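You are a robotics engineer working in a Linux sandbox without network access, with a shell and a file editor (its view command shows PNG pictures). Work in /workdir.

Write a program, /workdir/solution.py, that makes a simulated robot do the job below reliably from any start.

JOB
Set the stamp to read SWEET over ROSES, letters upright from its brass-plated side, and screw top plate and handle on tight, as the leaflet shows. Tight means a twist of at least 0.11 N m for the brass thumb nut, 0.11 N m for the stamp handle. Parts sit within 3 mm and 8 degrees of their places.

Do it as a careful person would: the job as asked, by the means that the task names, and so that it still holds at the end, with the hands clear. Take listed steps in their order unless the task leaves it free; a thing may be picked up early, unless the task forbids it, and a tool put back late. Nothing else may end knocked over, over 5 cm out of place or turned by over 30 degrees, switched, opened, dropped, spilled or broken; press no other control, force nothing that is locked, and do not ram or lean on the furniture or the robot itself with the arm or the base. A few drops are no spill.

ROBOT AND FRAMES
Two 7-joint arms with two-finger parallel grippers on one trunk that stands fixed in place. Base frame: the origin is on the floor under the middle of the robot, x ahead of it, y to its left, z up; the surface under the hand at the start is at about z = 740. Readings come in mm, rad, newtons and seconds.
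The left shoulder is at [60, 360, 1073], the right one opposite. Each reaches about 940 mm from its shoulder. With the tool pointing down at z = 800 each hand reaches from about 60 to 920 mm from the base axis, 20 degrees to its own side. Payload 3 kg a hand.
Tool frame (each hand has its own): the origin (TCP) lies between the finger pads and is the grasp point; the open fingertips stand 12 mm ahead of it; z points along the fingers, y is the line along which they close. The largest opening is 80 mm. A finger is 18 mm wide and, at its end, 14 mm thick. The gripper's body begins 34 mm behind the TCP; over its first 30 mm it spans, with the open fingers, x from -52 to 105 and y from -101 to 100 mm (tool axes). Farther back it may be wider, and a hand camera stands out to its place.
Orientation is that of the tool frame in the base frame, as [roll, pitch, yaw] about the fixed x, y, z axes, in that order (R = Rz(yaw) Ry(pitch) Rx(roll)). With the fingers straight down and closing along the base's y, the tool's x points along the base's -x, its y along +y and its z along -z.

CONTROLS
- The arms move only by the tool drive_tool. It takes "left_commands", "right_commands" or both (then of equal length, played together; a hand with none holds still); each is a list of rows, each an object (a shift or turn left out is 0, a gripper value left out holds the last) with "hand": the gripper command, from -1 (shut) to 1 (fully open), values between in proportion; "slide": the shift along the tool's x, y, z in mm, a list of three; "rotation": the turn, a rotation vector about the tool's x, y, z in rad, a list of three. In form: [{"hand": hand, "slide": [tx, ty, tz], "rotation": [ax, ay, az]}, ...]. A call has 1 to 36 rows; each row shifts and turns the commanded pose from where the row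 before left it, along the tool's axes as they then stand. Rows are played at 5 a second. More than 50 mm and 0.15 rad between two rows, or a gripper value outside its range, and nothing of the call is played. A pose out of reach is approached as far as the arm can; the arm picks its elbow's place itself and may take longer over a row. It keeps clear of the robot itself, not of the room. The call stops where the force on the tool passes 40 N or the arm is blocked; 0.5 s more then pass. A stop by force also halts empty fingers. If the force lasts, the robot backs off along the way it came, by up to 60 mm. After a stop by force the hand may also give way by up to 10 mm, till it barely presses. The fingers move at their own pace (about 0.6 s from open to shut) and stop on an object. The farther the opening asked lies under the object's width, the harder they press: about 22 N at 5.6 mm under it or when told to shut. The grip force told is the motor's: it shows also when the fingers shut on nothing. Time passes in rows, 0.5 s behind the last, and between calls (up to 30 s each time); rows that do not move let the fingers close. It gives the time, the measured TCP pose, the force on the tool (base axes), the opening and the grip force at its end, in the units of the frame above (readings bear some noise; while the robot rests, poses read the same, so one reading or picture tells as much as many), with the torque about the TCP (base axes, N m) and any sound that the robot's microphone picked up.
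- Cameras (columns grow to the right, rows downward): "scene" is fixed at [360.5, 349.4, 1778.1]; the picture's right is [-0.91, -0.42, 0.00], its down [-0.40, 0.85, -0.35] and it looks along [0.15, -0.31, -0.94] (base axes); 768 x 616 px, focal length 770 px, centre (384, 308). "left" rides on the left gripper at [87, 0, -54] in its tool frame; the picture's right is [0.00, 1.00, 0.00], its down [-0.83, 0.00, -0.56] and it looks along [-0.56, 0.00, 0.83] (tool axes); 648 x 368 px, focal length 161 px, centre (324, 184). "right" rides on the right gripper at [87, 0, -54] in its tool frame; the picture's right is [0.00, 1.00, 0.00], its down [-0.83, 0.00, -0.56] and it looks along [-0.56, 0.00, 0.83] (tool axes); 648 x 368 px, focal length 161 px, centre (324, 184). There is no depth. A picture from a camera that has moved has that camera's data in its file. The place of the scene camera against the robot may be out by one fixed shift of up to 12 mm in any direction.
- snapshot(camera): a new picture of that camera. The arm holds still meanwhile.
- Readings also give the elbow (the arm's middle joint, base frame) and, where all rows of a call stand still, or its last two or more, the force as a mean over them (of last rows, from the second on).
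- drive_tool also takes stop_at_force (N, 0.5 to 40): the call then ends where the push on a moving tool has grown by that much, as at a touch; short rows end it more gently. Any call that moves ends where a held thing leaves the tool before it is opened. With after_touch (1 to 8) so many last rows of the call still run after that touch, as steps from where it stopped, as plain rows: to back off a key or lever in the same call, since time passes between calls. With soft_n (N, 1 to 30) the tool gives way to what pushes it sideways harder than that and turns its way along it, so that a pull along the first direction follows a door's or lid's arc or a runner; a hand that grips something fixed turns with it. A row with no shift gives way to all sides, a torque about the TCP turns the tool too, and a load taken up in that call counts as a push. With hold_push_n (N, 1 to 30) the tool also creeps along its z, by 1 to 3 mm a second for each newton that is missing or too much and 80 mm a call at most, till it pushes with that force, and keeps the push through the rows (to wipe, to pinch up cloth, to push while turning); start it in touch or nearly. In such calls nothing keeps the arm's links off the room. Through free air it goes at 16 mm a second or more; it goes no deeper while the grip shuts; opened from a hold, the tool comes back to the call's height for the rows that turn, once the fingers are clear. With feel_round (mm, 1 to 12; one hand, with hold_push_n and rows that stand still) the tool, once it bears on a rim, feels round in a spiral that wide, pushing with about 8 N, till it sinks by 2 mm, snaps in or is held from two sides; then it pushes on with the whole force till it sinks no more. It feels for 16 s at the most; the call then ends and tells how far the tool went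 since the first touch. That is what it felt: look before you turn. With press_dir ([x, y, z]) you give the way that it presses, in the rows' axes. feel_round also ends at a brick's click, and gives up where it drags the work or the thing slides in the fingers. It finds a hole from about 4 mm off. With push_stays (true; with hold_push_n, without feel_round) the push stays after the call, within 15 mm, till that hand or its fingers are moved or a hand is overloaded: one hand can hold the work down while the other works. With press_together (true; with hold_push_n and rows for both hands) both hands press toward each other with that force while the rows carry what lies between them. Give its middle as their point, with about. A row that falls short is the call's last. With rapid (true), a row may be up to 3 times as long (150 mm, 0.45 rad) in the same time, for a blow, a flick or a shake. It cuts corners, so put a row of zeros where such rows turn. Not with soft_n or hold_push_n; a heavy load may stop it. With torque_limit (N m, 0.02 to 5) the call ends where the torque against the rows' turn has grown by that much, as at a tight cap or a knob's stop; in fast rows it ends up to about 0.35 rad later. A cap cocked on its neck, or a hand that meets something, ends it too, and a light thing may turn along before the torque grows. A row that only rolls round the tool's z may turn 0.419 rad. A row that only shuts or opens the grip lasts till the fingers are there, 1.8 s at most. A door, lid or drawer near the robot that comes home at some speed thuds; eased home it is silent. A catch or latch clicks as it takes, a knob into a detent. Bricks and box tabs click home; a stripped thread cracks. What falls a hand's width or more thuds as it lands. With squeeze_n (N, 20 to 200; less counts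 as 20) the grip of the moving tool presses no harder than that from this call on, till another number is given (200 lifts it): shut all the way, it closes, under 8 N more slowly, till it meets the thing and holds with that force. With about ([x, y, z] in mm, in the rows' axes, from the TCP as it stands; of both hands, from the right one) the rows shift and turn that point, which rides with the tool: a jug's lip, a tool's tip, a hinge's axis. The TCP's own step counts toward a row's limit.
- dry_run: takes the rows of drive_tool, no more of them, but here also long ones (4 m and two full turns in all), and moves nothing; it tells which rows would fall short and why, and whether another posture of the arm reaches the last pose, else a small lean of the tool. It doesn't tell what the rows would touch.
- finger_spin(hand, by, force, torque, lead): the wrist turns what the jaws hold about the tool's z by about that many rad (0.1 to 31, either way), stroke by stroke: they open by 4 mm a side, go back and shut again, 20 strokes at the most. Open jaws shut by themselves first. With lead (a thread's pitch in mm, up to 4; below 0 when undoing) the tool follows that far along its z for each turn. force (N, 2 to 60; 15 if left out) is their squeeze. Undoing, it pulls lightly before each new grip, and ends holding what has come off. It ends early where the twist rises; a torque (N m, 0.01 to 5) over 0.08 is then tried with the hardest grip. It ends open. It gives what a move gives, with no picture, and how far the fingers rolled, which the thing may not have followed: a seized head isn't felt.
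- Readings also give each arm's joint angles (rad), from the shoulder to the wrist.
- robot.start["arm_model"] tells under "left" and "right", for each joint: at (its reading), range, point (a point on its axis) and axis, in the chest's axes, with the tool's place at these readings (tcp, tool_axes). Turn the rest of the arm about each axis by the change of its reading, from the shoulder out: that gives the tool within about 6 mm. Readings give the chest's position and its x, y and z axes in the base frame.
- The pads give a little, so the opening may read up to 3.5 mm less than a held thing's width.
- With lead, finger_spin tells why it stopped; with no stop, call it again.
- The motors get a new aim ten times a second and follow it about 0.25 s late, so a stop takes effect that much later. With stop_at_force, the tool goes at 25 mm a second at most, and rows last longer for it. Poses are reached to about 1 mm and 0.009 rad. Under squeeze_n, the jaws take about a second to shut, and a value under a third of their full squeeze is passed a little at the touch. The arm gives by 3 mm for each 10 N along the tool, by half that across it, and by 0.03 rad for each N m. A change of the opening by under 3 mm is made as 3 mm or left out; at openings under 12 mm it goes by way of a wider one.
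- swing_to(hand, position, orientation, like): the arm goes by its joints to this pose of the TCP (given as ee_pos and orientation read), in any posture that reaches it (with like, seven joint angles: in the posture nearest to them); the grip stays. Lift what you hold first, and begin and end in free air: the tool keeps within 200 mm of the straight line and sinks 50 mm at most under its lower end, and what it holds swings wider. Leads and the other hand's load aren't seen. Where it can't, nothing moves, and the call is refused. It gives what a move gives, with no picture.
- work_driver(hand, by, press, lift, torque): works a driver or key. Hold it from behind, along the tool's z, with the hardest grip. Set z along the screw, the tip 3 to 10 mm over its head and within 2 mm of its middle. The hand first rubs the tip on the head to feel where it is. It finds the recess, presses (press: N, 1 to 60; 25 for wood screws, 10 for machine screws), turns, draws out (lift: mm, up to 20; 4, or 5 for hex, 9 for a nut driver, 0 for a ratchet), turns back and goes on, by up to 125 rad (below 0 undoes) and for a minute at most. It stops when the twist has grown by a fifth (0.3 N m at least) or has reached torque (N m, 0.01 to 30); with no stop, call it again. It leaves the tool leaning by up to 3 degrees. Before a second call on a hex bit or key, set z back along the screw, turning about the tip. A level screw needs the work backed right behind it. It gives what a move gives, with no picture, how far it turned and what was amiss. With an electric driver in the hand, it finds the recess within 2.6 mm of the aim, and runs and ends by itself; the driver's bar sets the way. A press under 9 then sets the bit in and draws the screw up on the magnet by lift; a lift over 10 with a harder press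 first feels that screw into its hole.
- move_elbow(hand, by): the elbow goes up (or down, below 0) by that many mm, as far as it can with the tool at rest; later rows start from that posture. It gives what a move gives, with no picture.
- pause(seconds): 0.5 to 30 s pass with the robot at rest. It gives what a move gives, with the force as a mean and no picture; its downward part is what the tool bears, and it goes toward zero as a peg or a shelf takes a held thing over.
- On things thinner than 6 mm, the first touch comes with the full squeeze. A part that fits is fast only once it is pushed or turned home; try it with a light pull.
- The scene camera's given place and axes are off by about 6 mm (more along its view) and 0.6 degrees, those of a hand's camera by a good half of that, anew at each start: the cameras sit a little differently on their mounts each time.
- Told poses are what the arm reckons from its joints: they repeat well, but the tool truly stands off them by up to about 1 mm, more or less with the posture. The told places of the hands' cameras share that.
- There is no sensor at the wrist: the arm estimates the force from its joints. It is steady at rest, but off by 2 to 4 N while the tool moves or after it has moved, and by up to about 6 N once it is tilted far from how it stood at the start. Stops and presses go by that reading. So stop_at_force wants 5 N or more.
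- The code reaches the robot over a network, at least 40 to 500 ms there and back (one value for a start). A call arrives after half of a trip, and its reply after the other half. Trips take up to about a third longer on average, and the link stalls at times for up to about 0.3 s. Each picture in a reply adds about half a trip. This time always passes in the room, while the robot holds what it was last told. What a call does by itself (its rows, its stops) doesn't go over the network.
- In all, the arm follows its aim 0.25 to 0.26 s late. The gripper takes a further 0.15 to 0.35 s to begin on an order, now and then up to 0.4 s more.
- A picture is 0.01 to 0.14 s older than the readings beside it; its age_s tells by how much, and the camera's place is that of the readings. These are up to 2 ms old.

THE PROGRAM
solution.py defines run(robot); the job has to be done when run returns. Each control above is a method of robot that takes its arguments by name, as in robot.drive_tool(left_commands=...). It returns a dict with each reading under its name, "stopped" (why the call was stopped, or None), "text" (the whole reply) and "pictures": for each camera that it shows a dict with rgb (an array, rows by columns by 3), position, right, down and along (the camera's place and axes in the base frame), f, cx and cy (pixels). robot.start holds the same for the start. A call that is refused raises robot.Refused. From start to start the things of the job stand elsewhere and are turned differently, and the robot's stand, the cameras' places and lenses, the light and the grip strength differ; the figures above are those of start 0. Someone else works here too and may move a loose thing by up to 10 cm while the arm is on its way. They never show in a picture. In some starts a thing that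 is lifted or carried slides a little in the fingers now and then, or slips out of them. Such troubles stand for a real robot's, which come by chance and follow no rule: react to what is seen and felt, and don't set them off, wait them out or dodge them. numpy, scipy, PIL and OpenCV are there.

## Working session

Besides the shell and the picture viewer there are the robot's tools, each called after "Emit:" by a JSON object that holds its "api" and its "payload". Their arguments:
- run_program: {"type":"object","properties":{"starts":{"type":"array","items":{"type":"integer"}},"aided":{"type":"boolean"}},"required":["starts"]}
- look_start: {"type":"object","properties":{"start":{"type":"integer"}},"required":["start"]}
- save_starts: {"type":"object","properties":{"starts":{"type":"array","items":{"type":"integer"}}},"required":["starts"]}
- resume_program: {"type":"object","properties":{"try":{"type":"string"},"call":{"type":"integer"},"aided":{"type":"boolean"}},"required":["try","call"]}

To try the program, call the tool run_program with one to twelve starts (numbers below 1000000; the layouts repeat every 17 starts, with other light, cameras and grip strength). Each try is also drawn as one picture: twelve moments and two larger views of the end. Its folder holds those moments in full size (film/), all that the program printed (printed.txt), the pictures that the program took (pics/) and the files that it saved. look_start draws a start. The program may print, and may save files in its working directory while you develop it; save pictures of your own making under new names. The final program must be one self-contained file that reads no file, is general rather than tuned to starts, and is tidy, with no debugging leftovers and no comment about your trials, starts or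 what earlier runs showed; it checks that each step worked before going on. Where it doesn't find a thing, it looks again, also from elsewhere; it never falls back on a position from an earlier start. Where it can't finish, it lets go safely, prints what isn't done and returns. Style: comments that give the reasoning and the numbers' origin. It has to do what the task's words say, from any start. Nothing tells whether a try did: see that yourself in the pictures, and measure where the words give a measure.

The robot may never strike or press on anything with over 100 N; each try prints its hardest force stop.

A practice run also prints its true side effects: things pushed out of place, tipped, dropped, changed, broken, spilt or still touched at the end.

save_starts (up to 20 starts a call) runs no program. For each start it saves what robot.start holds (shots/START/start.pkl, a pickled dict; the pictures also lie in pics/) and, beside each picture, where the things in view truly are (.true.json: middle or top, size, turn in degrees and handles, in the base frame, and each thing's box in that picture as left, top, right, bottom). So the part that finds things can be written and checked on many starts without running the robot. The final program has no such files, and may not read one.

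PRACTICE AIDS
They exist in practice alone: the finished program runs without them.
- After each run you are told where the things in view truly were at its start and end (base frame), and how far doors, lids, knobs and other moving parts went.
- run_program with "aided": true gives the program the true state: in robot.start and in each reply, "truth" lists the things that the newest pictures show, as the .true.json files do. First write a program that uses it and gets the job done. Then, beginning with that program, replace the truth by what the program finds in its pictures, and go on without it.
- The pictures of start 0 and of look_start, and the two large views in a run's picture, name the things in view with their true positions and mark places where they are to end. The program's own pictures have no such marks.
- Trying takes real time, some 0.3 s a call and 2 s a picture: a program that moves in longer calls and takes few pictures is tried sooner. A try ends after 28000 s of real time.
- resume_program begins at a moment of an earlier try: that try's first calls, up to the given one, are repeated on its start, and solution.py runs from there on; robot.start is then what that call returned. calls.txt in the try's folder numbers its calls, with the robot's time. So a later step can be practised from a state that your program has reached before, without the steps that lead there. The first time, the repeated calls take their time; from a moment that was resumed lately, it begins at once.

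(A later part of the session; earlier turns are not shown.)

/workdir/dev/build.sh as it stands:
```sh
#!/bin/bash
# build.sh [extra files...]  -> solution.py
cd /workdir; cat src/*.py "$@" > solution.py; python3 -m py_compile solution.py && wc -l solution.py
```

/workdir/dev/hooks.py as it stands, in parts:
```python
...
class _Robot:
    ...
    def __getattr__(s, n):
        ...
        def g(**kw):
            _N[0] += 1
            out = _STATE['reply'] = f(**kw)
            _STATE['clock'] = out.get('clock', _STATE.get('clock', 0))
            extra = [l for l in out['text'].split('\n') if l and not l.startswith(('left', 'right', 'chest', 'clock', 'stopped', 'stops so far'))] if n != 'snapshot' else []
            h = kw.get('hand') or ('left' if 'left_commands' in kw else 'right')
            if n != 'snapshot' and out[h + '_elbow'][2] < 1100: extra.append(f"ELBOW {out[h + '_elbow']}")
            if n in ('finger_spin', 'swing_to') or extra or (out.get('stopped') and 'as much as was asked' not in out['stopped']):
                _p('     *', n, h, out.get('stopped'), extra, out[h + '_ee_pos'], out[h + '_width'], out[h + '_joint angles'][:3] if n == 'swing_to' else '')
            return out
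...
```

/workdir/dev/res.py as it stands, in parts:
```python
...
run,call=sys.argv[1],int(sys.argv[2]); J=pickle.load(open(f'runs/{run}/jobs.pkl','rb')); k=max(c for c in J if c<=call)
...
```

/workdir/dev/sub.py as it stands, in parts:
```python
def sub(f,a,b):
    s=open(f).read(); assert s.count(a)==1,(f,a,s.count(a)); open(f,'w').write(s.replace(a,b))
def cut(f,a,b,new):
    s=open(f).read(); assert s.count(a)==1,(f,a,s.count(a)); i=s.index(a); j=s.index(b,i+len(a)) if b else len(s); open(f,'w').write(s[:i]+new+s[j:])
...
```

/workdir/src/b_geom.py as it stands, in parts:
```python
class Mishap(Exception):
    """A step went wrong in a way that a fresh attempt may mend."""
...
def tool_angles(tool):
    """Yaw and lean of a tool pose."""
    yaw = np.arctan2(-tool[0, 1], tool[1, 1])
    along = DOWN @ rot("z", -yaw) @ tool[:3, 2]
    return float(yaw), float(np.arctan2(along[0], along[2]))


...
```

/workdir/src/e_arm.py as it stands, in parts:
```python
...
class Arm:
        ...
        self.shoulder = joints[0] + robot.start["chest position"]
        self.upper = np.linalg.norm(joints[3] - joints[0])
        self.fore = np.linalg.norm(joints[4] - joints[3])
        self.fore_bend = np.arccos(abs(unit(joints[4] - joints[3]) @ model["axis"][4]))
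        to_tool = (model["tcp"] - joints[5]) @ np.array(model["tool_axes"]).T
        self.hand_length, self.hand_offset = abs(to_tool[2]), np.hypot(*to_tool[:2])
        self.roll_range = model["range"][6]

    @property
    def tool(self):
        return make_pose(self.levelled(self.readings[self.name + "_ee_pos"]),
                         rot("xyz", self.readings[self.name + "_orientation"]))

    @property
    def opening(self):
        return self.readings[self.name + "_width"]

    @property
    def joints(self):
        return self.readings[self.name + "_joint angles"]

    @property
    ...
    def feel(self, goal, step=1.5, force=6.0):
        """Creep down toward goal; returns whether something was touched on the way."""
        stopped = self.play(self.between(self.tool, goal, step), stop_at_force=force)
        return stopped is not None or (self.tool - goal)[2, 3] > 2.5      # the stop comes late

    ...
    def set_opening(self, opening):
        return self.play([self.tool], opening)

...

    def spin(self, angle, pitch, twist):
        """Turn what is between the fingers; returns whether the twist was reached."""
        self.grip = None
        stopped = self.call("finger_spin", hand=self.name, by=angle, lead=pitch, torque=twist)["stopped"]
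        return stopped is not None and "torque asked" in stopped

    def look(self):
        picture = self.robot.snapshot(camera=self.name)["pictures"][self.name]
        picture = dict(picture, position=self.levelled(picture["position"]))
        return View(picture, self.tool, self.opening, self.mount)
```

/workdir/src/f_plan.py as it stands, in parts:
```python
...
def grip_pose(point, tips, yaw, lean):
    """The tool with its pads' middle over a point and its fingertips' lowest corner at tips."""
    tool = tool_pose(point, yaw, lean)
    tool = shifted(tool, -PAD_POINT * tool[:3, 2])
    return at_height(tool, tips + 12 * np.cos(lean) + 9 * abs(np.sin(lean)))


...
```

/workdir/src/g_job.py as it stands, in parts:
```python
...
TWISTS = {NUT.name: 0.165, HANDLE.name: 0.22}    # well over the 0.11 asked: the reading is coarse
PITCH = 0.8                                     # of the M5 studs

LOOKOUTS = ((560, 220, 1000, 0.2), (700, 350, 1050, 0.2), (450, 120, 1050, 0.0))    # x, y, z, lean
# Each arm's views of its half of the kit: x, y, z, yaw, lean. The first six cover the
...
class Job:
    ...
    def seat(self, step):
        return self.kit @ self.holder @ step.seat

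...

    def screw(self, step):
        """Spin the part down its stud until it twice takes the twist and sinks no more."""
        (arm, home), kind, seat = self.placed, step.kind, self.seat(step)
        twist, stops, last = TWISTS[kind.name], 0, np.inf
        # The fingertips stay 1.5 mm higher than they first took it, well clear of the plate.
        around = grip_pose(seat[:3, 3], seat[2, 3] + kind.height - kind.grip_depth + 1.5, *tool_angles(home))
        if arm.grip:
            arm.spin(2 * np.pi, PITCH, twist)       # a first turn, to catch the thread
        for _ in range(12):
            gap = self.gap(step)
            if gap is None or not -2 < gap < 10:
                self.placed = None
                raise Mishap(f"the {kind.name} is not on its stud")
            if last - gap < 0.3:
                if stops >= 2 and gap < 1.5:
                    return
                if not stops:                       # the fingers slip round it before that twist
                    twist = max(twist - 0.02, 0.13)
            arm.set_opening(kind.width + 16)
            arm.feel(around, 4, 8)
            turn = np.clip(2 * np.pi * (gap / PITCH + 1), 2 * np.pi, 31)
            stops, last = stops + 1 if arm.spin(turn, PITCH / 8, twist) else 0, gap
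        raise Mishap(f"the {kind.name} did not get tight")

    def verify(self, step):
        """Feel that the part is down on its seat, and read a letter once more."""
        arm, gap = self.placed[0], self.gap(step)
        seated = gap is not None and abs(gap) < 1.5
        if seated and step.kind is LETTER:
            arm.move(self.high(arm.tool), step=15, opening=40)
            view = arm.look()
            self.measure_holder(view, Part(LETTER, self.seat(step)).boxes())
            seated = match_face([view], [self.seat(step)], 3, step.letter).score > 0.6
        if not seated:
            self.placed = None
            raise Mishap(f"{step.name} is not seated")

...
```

```bash
cd /workdir; head -42 runs/020_start6/trace.txt | cut -c1-330; grep "gap" runs/020_start6/trace.txt | head -13 | awk '{printf "%s %s; ", $(NF-1), $NF}'; echo; echo; grep -B6 -A8 "MISHAP" runs/020_start15/trace.txt | cut -c1-300; echo; grep -B3 -A5 "MISHAP" runs/020_start13/trace.txt | cut -c1-300
```

```text
[  9   23.7]     gap left -1.2
[ 37   75.7]     gap right 0.5
[ 60  108.8] survey [772.2  140.72 740.  ] ['S[662 244]', 'T[730 504]', 'E[ 840 -129]', 'W[682 375]', 'O[545  38]', 'S[592 -88]', 'E[840  57]', 'R[837 -10]', 'handl~1.6[666  25]', 'block~1.6[544 301]', 'thumb[684 316]', 'thumb[621 421]', 'block[723 412]', 'top p[647 141]'] [array([ 2.83,  2.73, -5.24]), array([-1.47,  2.76,  0.6
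[ 60  108.8] ==  letter 1 of SWEET S
[ 60  108.8]   plan seat S [592. -88. 765.] tilt 0.0 left cost 1.2 [-3.02  0.  ] > [0. 0.] [789. 185.] 37.0
[ 64  141.6]   recog #24 None dz 0.41 T:block [ 51.38 -24.53   0.  ] tilt 0
[ 64  141.6] !!! MISHAP in confirm the block is not where it was
[138  253.0] survey [772.3  140.72 740.  ] ['E[ 841 -129]', 'S[662 243]', 'W[682 375]', 'T[730 503]', 'S[ 664 -122]', 'R[837 -10]', 'O[545  38]', 'E[840  57]', 'handl~1.6[666  25]', 'block~1.6[545 301]', 'thumb[621 421]', 'thumb[684 316]', 'block[723 412]', 'top p[647 140]'] [array([ 2.68,  2.68, -5.01]), array([-1.28,  2.62,  0
[138  253.0] ==  letter 1 of SWEET S
[138  253.0]   plan seat S [662. 243. 765.] tilt 0.0 left cost 1.2 [1.11 0.  ] > [-1.57  0.  ] [789. 185.] 37.0
[142  282.9]   recog #59 ('S', 0.89, array([0.2 , 0.92, 0.  ])) dz -0.23 T:block [-0.31 -1.18  0.  ] tilt 0
[146  290.4]   picked w 18.2 miss [ 0.37 -0.64 -0.03]
[149  297.0]   holder #60 [771.64 139.63] 1.2 [-0.04  0.25] -0.0 dz 0.66
[149  297.0]   face aim 0.84 tool-frame shift [-1.2  0.2  0. ] T:block [0.92 1.87 0.8 ] tilt 1
[151  301.9]     peck [0.  0.6] -> [0.45 0.38 8.7 ] False [-2.4, -2.7, 2.3]
[159  314.2]     gap left -0.5
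[161  315.4]   holder #61 [771.48 139.68] -0.6 [0.48 0.59] 0.4 dz 0.55
[161  315.4]   face verify 0.95 tool-frame shift [-0.8  0.2 -0. ] T:block [0.83 0.53 0.  ] tilt 0
[161  315.4] ==  letter 2 of SWEET W
[161  315.4]   plan seat W [682. 375. 765.] tilt 0.0 left cost 1.2 [0.79 0.  ] > [-0.  0.] [789. 162.] 37.0
[164  321.2]   recog #62 ('W', 0.96, array([0.  , 1.41, 0.  ])) dz -0.13 T:block [-0.   -1.31  0.  ] tilt 0
[168  328.6]   picked w 18.2 miss [-0.22 -0.2  -0.43]
[171  332.9]   holder #63 [771.86 140.66] 0.6 [ 0.27 -0.22] -2.1 dz 0.28
[171  332.9]   face aim 0.8 tool-frame shift [-0.3 -0.2  0. ] T:block [-0.06 -0.17  0.69] tilt 1
[173  337.8]     peck [-0.15  0.  ] -> [ 0.46 -0.32  8.31] False [0.5, -1.2, 2.7]
[181  350.3]     gap left -0.1
[183  352.0]   holder #64 [771.87 140.78] 0.1 [ 0.39 -0.26] -2.4 dz 0.08
[183  352.0]   face verify 0.96 tool-frame shift [-0.4 -0.3 -0. ] T:block [ 0.29 -0.19  0.  ] tilt 0
[183  352.0] ==  letter 3 of SWEET E
[183  352.0]   plan seat E [840.  57. 765.] tilt 0.0 left cost 3.7 [-0.14 -0.24] > [-1.57 -0.24] [789. 142.] 37.0
[186  355.2]   recog #65 ('E', 0.92, array([-0.39, -0.89,  0.  ])) dz 0.16 T:block [-0.62  0.18  0.  ] tilt 0
[188  360.1]      * drive_tool left None ['ELBOW [373.9, 270.1, 1068.9]'] [838.0, 57.1, 786.3] 36.9 
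[189  361.1]      * drive_tool left None ['ELBOW [374.0, 268.9, 1067.9]'] [838.1, 55.5, 786.5] 36.9 
[190  362.6]      * drive_tool left None ['ELBOW [374.1, 271.0, 1071.0]'] [838.1, 55.5, 786.6] 18.2 
[190  362.6]   picked w 18.2 miss [0.12 0.48 0.66]
[193  367.0]   holder #66 [771.38 140.26] 0.4 [ 0.65 -0.43] -3.8 dz 0.60
[193  367.0]   face aim 0.82 tool-frame shift [-2.72  0.1   0.67] T:block [1.12 4.11 0.55] tilt 4
[197  373.8]     peck [0.  1.2] -> [ 0.66  1.26 14.64] True [-0.3, -0.5, 2.4]
[201  378.9]     peck [-0.6   0.15] -> [-0.54 -0.04 14.34] True [-2.1, -2.2, 2.0]
[204  382.7]     peck [-1.05  1.8 ] -> [-1.44  1.46 14.64] True [-0.8, -0.8, 2.0]
[210  389.2]     peck [ 1.2 -0.6] -> [ 1.56 -0.34 15.44] True [-0.8, -0.6, 1.5]
[214  394.3]     peck [0.   2.85] -> [-0.54  2.16 14.74] True [-0.8, -0.2, 1.6]
left -1.2; right 0.5; left -0.5; left -0.1; left -0.4; left 0.1; left 0.1; left -0.1; left 0.2; left 0.6; left 0.7; left 0.2; left 0.6; 

[234  434.1]     gap right 0.0
[236  435.4]   holder #44 [771.78  40.55] 0.7 [-0.64 -0.28] -0.3 dz -0.32
[236  435.4]   face verify 0.96 tool-frame shift [-0.29 -0.2  -0.07] T:block [ 0.17 -0.46  0.  ] tilt 0
[236  435.4] ==  letter 3 of ROSES S
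[236  435.4]   plan seat S [686. -69. 765.] tilt 0.0 left cost 1.4 [-2.09  0.  ] > [-1.57  0.  ] [754.  40.] 37.0
[240  447.3]   recog #45 ('S', 0.9, array([ 0.07, -0.27,  0.  ])) dz -0.02 T:block [-0.38 -0.05  0.  ] tilt 0
[245  456.5] !!! MISHAP in pick the grip on the block failed
[317  569.7] survey [772.32  40.16 740.  ] ['E[ 687 -218]', 'S[624 -63]', 'S[612 293]', 'handl~1.6[ 605 -143]', 'thumb[707 372]', 'thumb[ 526 -105]', 'top p[647  40]'] [array([-0.96, -3.32, -4.2 ]), array([-4.18,  3.74, -1.84])]
[317  569.7] ==  letter 3 of ROSES S
[317  569.7]   plan seat S [624. -63. 765.] tilt 0.0 left cost 1.3 [-2.06  0.  ] > [-1.57  0.  ] [755.  40.] 37.0
[322  608.6]   recog #80 ('S', 0.92, array([0.11, 0.4 , 0.  ])) dz -0.45 T:block [-0.7   0.04  0.  ] tilt 0
[325  615.5]   picked w 18.5 miss [-0.7   0.04  0.35]
[328  619.3]   holder #81 [772.17  40.25] -0.0 [-0.62 -0.35] -0.2 dz 0.07
[328  619.3]   face aim 0.87 tool-frame shift [-0.3  0.  -0. ] T:block [ 0.16  0.04 -0.23] tilt 0
[333  627.6]     peck [0.   0.15] -> [ 0.54 -0.1  13.53] True [-2.1, 0.5, 1.6]
--
[544 1340.1]   picked w 26.4 miss [ 0.22 -0.25 -0.01]
[548 1350.5]     touch in put_down [0.28 0.7  9.86] [-2.3, 3.8, 3.1]
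[550 1353.7]   plan seat None [460. 241. 761.] tilt 0.0 left cost 2.5 [-1.05  0.  ] > [-1.05  0.  ] [771.  40.] 46.0
[554 1359.2]   recog #97 (None, np.float32(0.84), array([ 0.81, -1.38,  0.  ])) dz 0.00 T:andle [-0.97  0.65 -0.2 ] tilt 0
[557 1366.0]   picked w 26.7 miss [0.17 0.41 0.1 ]
[558 1367.6]      * drive_tool left stopped in row 3 (left hand): the held thing left the tool; the commanded pose is now the measured one [] [460.6, 238.9, 842.5] 0.0 
[558 1367.6] !!! MISHAP in cross the handle slipped out of the fingers
[629 1482.1] survey [771.77  39.8  740.  ] ['handl[460 240]'] [array([-0.81, -3.39, -4.15]), array([-3.94,  3.86, -1.88])]
[629 1482.1] ==  the handle 
[629 1482.1]   plan seat None [460. 240. 761.] tilt 0.0 left cost 2.5 [-1.05  0.  ] > [-1.05  0.  ] [771.  40.] 46.0
[633 1520.1]   recog #132 (None, np.float32(0.84), array([ 0.81, -1.56,  0.  ])) dz 0.00 T:andle [-0.69  0.2   0.  ] tilt 0
[638 1529.0]   picked w 26.7 miss [ 0.41 -0.11 -0.4 ]
[641 1534.5]   holder #133 [771.8   39.68] -0.2 [ 0.02 -0.3 ] 0.6 dz 0.10
[644 1540.8]     peck [0. 0.] -> [-0.13 -1.22  2.7 ] True [-0.6, -2.6, 1.6]
[645 1568.9]      * finger_spin left None ['fingers rolled: 6.283', 'strokes: 4'] [771.3, 39.2, 824.1] 41.6 

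[453  790.0] ==  the right thumb nut 
[453  790.0]   plan seat None [515. 201. 756.] tilt 0.0 right cost 1.0 [1.57 0.  ] > [1.57 0.  ] [670.  24.] 36.0
[458  800.2]   recog #58 None dz 0.01 T:b nut [-6.3  57.97  0.  ] tilt 0
[458  800.2] !!! MISHAP in confirm the thumb nut is not where it was
[534  889.1] survey [670.55  89.37 740.  ] ['handl~1.6[ 618 -195]', 'thumb[508 259]'] [array([-0.79,  1.31,  5.83]), array([ 0.48, -1.64, -5.77])]
[534  889.1] ==  the right thumb nut 
[534  889.1]   plan seat None [508. 259. 756.] tilt 0.0 right cost 1.2 [1.57 0.  ] > [1.57 0.  ] [670.  23.] 36.0
[537  920.8]   recog #93 (None, np.float32(0.66), array([0.56, 0.56, 0.  ])) dz 0.04 T:b nut [ 0.01 -0.19  0.  ] tilt 0
[542  927.9]   picked w 17.1 miss [-0.99 -0.29 -0.06]
```

```bash
cd /workdir; cat dev/res.py dev/sub.py; cat dev/x_drop.py; sed -n 415,428p runs/020_start14/calls.txt | cut -c1-200; sed -n 455,475p runs/020_start14/calls.txt | cut -c1-220
```

```text
# res.py RUN CALL : builds solution.py that resumes with the job state of the last step start <= CALL
import sys,pickle,base64,os
run,call=sys.argv[1],int(sys.argv[2]); J=pickle.load(open(f'runs/{run}/jobs.pkl','rb')); k=max(c for c in J if c<=call)
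open('/tmp/res.py','w').write(f'''
_J = _pickle.loads(__import__("base64").b64decode({base64.b64encode(pickle.dumps(J[k]))!r}))
_init0, _survey0 = Job.__init__, Job.survey
def _init(j, robot):
    _init0(j, robot); _N[0] = {k}
    j.kit, j.holder, j.heaps, j.leaflet = _J["kit"], _J["holder"], _J["heaps"], [Box(*b) for b in _J["leaflet"]]
    j.loose = [Part({{k.name: k for k in (LETTER, NUT, HANDLE, PLATE)}}[n], p, 1, l) for n, p, l in _J["loose"]]; j.done = STEPS[:_J["done"]]
    for a, m, z in zip(j.arms, _J["mounts"], _J["zeros"]): a.mount, a.zero = m, z
def _skip(j, *a): Job.survey = _survey0
Job.__init__, Job.survey = _init, _skip
_start0 = _Robot.__init__
def _start(s, r):
    _start0(s, r); s.start = dict(r.start)
    for h in ("left", "right"): s.start.update({{k: v for k, v in r.drive_tool(**{{h + "_commands": [{{}}]}}).items() if k.startswith(h)}})
_Robot.__init__ = _start
''')
os.system('dev/build.sh dev/hooks.py /tmp/res.py '+' '.join(sys.argv[3:])); print('resume at',k)
def sub(f,a,b):
    s=open(f).read(); assert s.count(a)==1,(f,a,s.count(a)); open(f,'w').write(s.replace(a,b))
def cut(f,a,b,new):
    s=open(f).read(); assert s.count(a)==1,(f,a,s.count(a)); i=s.index(a); j=s.index(b,i+len(a)) if b else len(s); open(f,'w').write(s[:i]+new+s[j:])
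A,B,C,D,E,F,G=('src/a_head.py','src/b_geom.py','src/c_view.py','src/d_parts.py','src/e_arm.py','src/f_plan.py','src/g_job.py'); H='dev/hooks.py'

# ---- experiment: let parts fall along their way, then survey ----
def _drop(j, step, plan, rng):
    arm = plan.arm
    arm.move(j.high(arm.tool), step=25)
    poses = arm.between(arm.tool, j.high(plan.release), 40)
    k = int(rng.integers(0, len(poses) + 1))
    arm.grip = None
    rows, last = [], arm.tool
    for i, pose in enumerate(poses + [poses[-1]] * 2):
        st, last = inv(last) @ pose, pose
        rows.append({"slide": st[:3, 3].tolist(), "rotation": Rotation.from_matrix(st[:3, :3]).as_rotvec().tolist()})
    rows[max(k - 1, 0)]["hand"] = min((plan.grip.width + 16) / 40 - 1, 1)
    arm.call("drive_tool", **{arm.name + "_commands": rows[:36]})
    _p('  dropped at row', k, 'of', len(poses))
def _work(j):
    j.look_out(); j.survey()
    rng = np.random.default_rng(int(abs(j.arms[0].mount[0]) * 1e4))
    n = int(rng.integers(0, 5))
    for i, step in enumerate(STEPS):
        try:
            if i < n: j.do(step)
            else: _drop(j, step, j.fetch(step), rng)
        except Mishap as e:
            _p('skip', e); j.free_hands()
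    j.survey(); _save(j, STEPS[-1])
    for arm in j.arms:
        for x, y, yaw in ((0, 0, 0), (0, 0, 1.0), (0, 0, -1.0), (-120, 0, 0)):
            try:
                j.travel(arm, tool_pose(carry(j.kit, (x, y, 125)), yaw), 80); arm.look()
            except Mishap: pass
Job.work = _work
415 640.8 s drive_tool
416 642.0 s drive_tool
417 642.8 s drive_tool
418 644.3 s drive_tool
419 645.2 s drive_tool
420 649.0 s drive_tool
421 650.0 s drive_tool
422 651.0 s drive_tool
423 654.6 s drive_tool
424 658.4 s drive_tool
425 659.4 s drive_tool
426 659.5 s snapshot
427 661.7 s drive_tool
428 664.3 s drive_tool
455 849.8 s drive_tool
456 850.7 s drive_tool
457 851.9 s drive_tool
458 852.7 s drive_tool
459 856.6 s drive_tool
460 857.6 s drive_tool
461 858.8 s drive_tool
462 861.0 s drive_tool
463 928.5 s finger_spin
464 936.5 s drive_tool
465 939.7 s drive_tool
466 941.3 s drive_tool
467 945.9 s drive_tool
468 946.7 s drive_tool
469 950.8 s drive_tool
470 951.8 s drive_tool
471 953.0 s drive_tool
472 955.2 s drive_tool
473 1002.0 s finger_spin
474 1003.0 s drive_tool
475 1004.0 s drive_tool
```

```bash
cd /workdir; cat > /tmp/p.py <<'EOF'
exec(open('dev/sub.py').read())
cut(E,'    def spin(self','    def look(self)','''    def spin(self, angle, pitch, twist, opening):
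        """Turn what is between the fingers and let go; returns whether the twist was reached."""
        self.grip, elbow = None, self.elbow
        stopped = self.call("finger_spin", hand=self.name, by=angle, lead=pitch, torque=twist)["stopped"]
        self.set_opening(opening)       # a spin that is cut short leaves the fingers shut
        if self.elbow < elbow - 30:     # the strokes let the elbow sink till the wrist has no room
            self.call("move_elbow", hand=self.name, by=elbow - self.elbow)
        return stopped is not None and "torque asked" in stopped

''')
sub(E,'''    @property
    def flipped(self):''','''    @property
    def elbow(self):
        return self.readings[self.name + "_elbow"][2]

    @property
    def flipped(self):''')
cut(G,'    def screw(self, step):','    def verify(self','''    def screw(self, step):
        """Spin the part down its stud until it has twice taken the twist and sinks no more."""
        (arm, home), kind, seat = self.placed, step.kind, self.seat(step)
        twist, opening, stops, last = TWISTS[kind.name], kind.width + 16, 0, np.inf
        # The fingertips stay 1.5 mm higher than they first took it, well clear of the plate.
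        around = grip_pose(seat[:3, 3], seat[2, 3] + kind.height - kind.grip_depth + 1.5, *tool_angles(home))
        reached = arm.grip is not None and arm.spin(2 * np.pi, PITCH, twist, opening)     # to catch the thread
        for _ in range(12):
            gap = self.gap(step)
            if gap is None or not -SEATED < gap < 10:
                self.placed = None
                raise Mishap(f"the {kind.name} is not on its stud")
            sank = last - gap > PITCH / 2
            stops = reached + (0 if sank else stops)
            if stops >= 2 and gap < SEATED:
                return
            if not sank and not reached:        # the fingers slip round it before that twist
                twist = max(twist - 0.02, 0.13)
            arm.set_opening(opening)
            arm.feel(around, 4, 8)
            turn = np.clip(2 * np.pi * (gap / PITCH + 1), 2 * np.pi, 31)
            reached, last = arm.spin(turn, PITCH / 8, twist, opening), gap
        raise Mishap(f"the {kind.name} did not get tight")

''')
sub(G,'abs(gap) < 1.5','abs(gap) < SEATED')
sub(G,'''PITCH = 0.8                                     # of the M5 studs
''','''PITCH = 0.8                                     # of the M5 studs
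SEATED = 2.5            # a touch is good to 1.6 mm; what isn't in its seat stands 4 mm or more higher
''')
sub(H,"if n != 'snapshot' and out[h + '_elbow'][2] < 1100:","if n in ('finger_spin', 'move_elbow') or n != 'snapshot' and out[h + '_elbow'][2] < 1100:")
EOF
python3 /tmp/p.py; python3 dev/res.py 020_start14 421
```

```text
1989 solution.py
resume at 421
```

Emit:
{"api": "resume_program", "payload": {"try": "020_start14", "call": 421, "aided": true}}

```text
start 14: the program ran to its end; ended at 1400 s after 163 calls; force stops 0; side effects: none; picture: runs/021_start14/film.png
truly, at the start (base frame, mm): letter block middle [790.0, -282.0, 756.0], turned 70.0 degrees; letter block middle [508.0, 156.0, 765.0], turned 152.0 degrees; letter block middle [508.0, -154.0, 765.0], turned 176.0 degrees; letter block middle [581.0, 276.0, 765.0], turned 104.0 degrees; letter block middle [491.0, 105.0, 765.0], turned 117.0 degrees; letter block middle [629.0, -306.0, 765.0], turned 122.0 degrees; letter block middle [708.0, -299.0, 765.0], turned -44.0 degrees; letter block middle [634.0, 277.0, 765.0], turned -103.0 degrees; letter block middle [398.0, -102.0, 756.0], turned 150.0 degrees; letter block middle [736.0, 125.0, 765.0], turned -16.0 degrees; clear top plate middle [547.0, -10.0, 764.0], turned -90.0 degrees; brass thumb nut middle [726.0, 219.0, 756.0], turned 64.0 degrees; brass thumb nut middle [749.0, 305.0, 747.0], turned 13.0 degrees; stamp handle middle [455.0, -176.0, 753.0], turned -130.0 degrees; floral cloth middle [744.0, -525.0, 766.0], its own corners [[788.0, -569.0, 740.0], [697.0, -663.0, 758.0], [612.0, -445.0, 740.0], [759.0, -343.0, 740.0]], 29% lying open; stamp holder middle [672.0, -10.0, 773.0], turned -90.0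 degrees
truly, at the end (base frame, mm): letter block middle [656.0, -54.0, 767.0], turned -89.0 degrees; letter block middle [689.0, 13.0, 767.0], turned -89.0 degrees; letter block middle [690.0, -9.0, 767.0], turned -89.0 degrees; letter block middle [656.0, -32.0, 767.0], turned -89.0 degrees; letter block middle [690.0, -53.0, 767.0], turned -89.0 degrees; letter block middle [655.0, 34.0, 767.0], turned -89.0 degrees; letter block middle [655.0, 12.0, 767.0], turned -89.0 degrees; letter block middle [656.0, -9.0, 767.0], turned -89.0 degrees; letter block middle [690.0, -31.0, 767.0], turned -89.0 degrees; letter block middle [689.0, 35.0, 767.0], turned -90.0 degrees; clear top plate middle [673.0, -9.0, 790.0], turned -89.0 degrees; brass thumb nut middle [673.0, -76.0, 796.0], turned -37.0 degrees; brass thumb nut middle [672.0, 58.0, 796.0], turned 31.0 degrees; stamp handle middle [673.0, -9.0, 810.0], turned -135.0 degrees; floral cloth middle [744.0, -525.0, 766.0], its own corners [[788.0, -569.0, 740.0], [697.0, -663.0, 758.0], [612.0, -445.0, 740.0], [759.0, -343.0, 740.0]], 29% lying open
The stamp is set and screwed tight.
```

```bash
cd /workdir; grep "finger_spin\|move_elbow\|gap\|==" runs/021_start14/trace.txt | sed -e "s/the twist at the wrist rose to the torque asked for/TORQUE/; s/fingers rolled: //; s/strokes: /n/; s/'//g" | cut -c1-200
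```

```text
[421    0.0] ==  the left thumb nut 
[438  698.7]      * finger_spin left None [6.283, n3, ELBOW [359.1, 351.1, 1203.9]] [672.4, 58.5, 806.5] 27.7 
[440  701.1]      * move_elbow left None [ELBOW [330.0, 281.9, 1239.0]] [672.8, 58.7, 807.1] 33.7 
[446  713.2]     gap left 4.7
[449  780.9]      * finger_spin left None [18.85, n7, ELBOW [353.9, 337.1, 1214.1]] [672.1, 58.6, 803.2] 27.7 
[456  794.9]     gap left 2.3
[459  858.2]      * finger_spin left TORQUE [12.758, n7, ELBOW [324.9, 270.0, 1241.0]] [671.7, 57.5, 803.6] 27.4 
[466  868.0]     gap left 0.5
[469  917.8]      * finger_spin left TORQUE [3.665, n7, ELBOW [327.1, 274.0, 1240.1]] [672.7, 57.5, 806.1] 28.4 
[476  927.9]     gap left 0.3
[476  927.9] ==  the right thumb nut 
[494  978.3]      * finger_spin left None [6.283, n4, ELBOW [330.0, 208.1, 1178.2]] [673.0, -76.7, 807.9] 27.7 
[501  987.9]     gap left 4.4
[504 1055.5]      * finger_spin left None [18.326, n7, ELBOW [354.9, 247.1, 1154.8]] [672.2, -76.4, 804.0] 26.7 
[511 1068.2]     gap left 2.0
[514 1139.6]      * finger_spin left TORQUE [14.364, n8, ELBOW [339.9, 220.1, 1167.8]] [672.7, -76.7, 804.2] 28.4 
[521 1150.1]     gap left 0.3
[524 1196.5]      * finger_spin left TORQUE [2.705, n6, ELBOW [324.0, 198.0, 1176.9]] [673.4, -76.7, 805.2] 27.7 
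[531 1206.4]     gap left 0.3
[531 1206.4] ==  the handle 
[558 1284.9]      * finger_spin right None [6.283, n4, ELBOW [331.9, -265.1, 1227.0]] [673.3, -9.0, 822.6] 41.6 
[563 1293.2]     gap right 2.2
[566 1358.9]      * finger_spin right TORQUE [12.671, n7, ELBOW [335.9, -272.9, 1224.1]] [672.6, -9.3, 820.7] 41.2 
[571 1367.9]     gap right 0.4
[574 1384.5]      * finger_spin right TORQUE [0.035, n2, ELBOW [323.9, -252.9, 1232.0]] [672.2, -8.6, 823.9] 41.9 
[579 1393.3]     gap right 0.3
```

```bash
cd /workdir; dev/build.sh dev/hooks.py
```

```text
1974 solution.py
```

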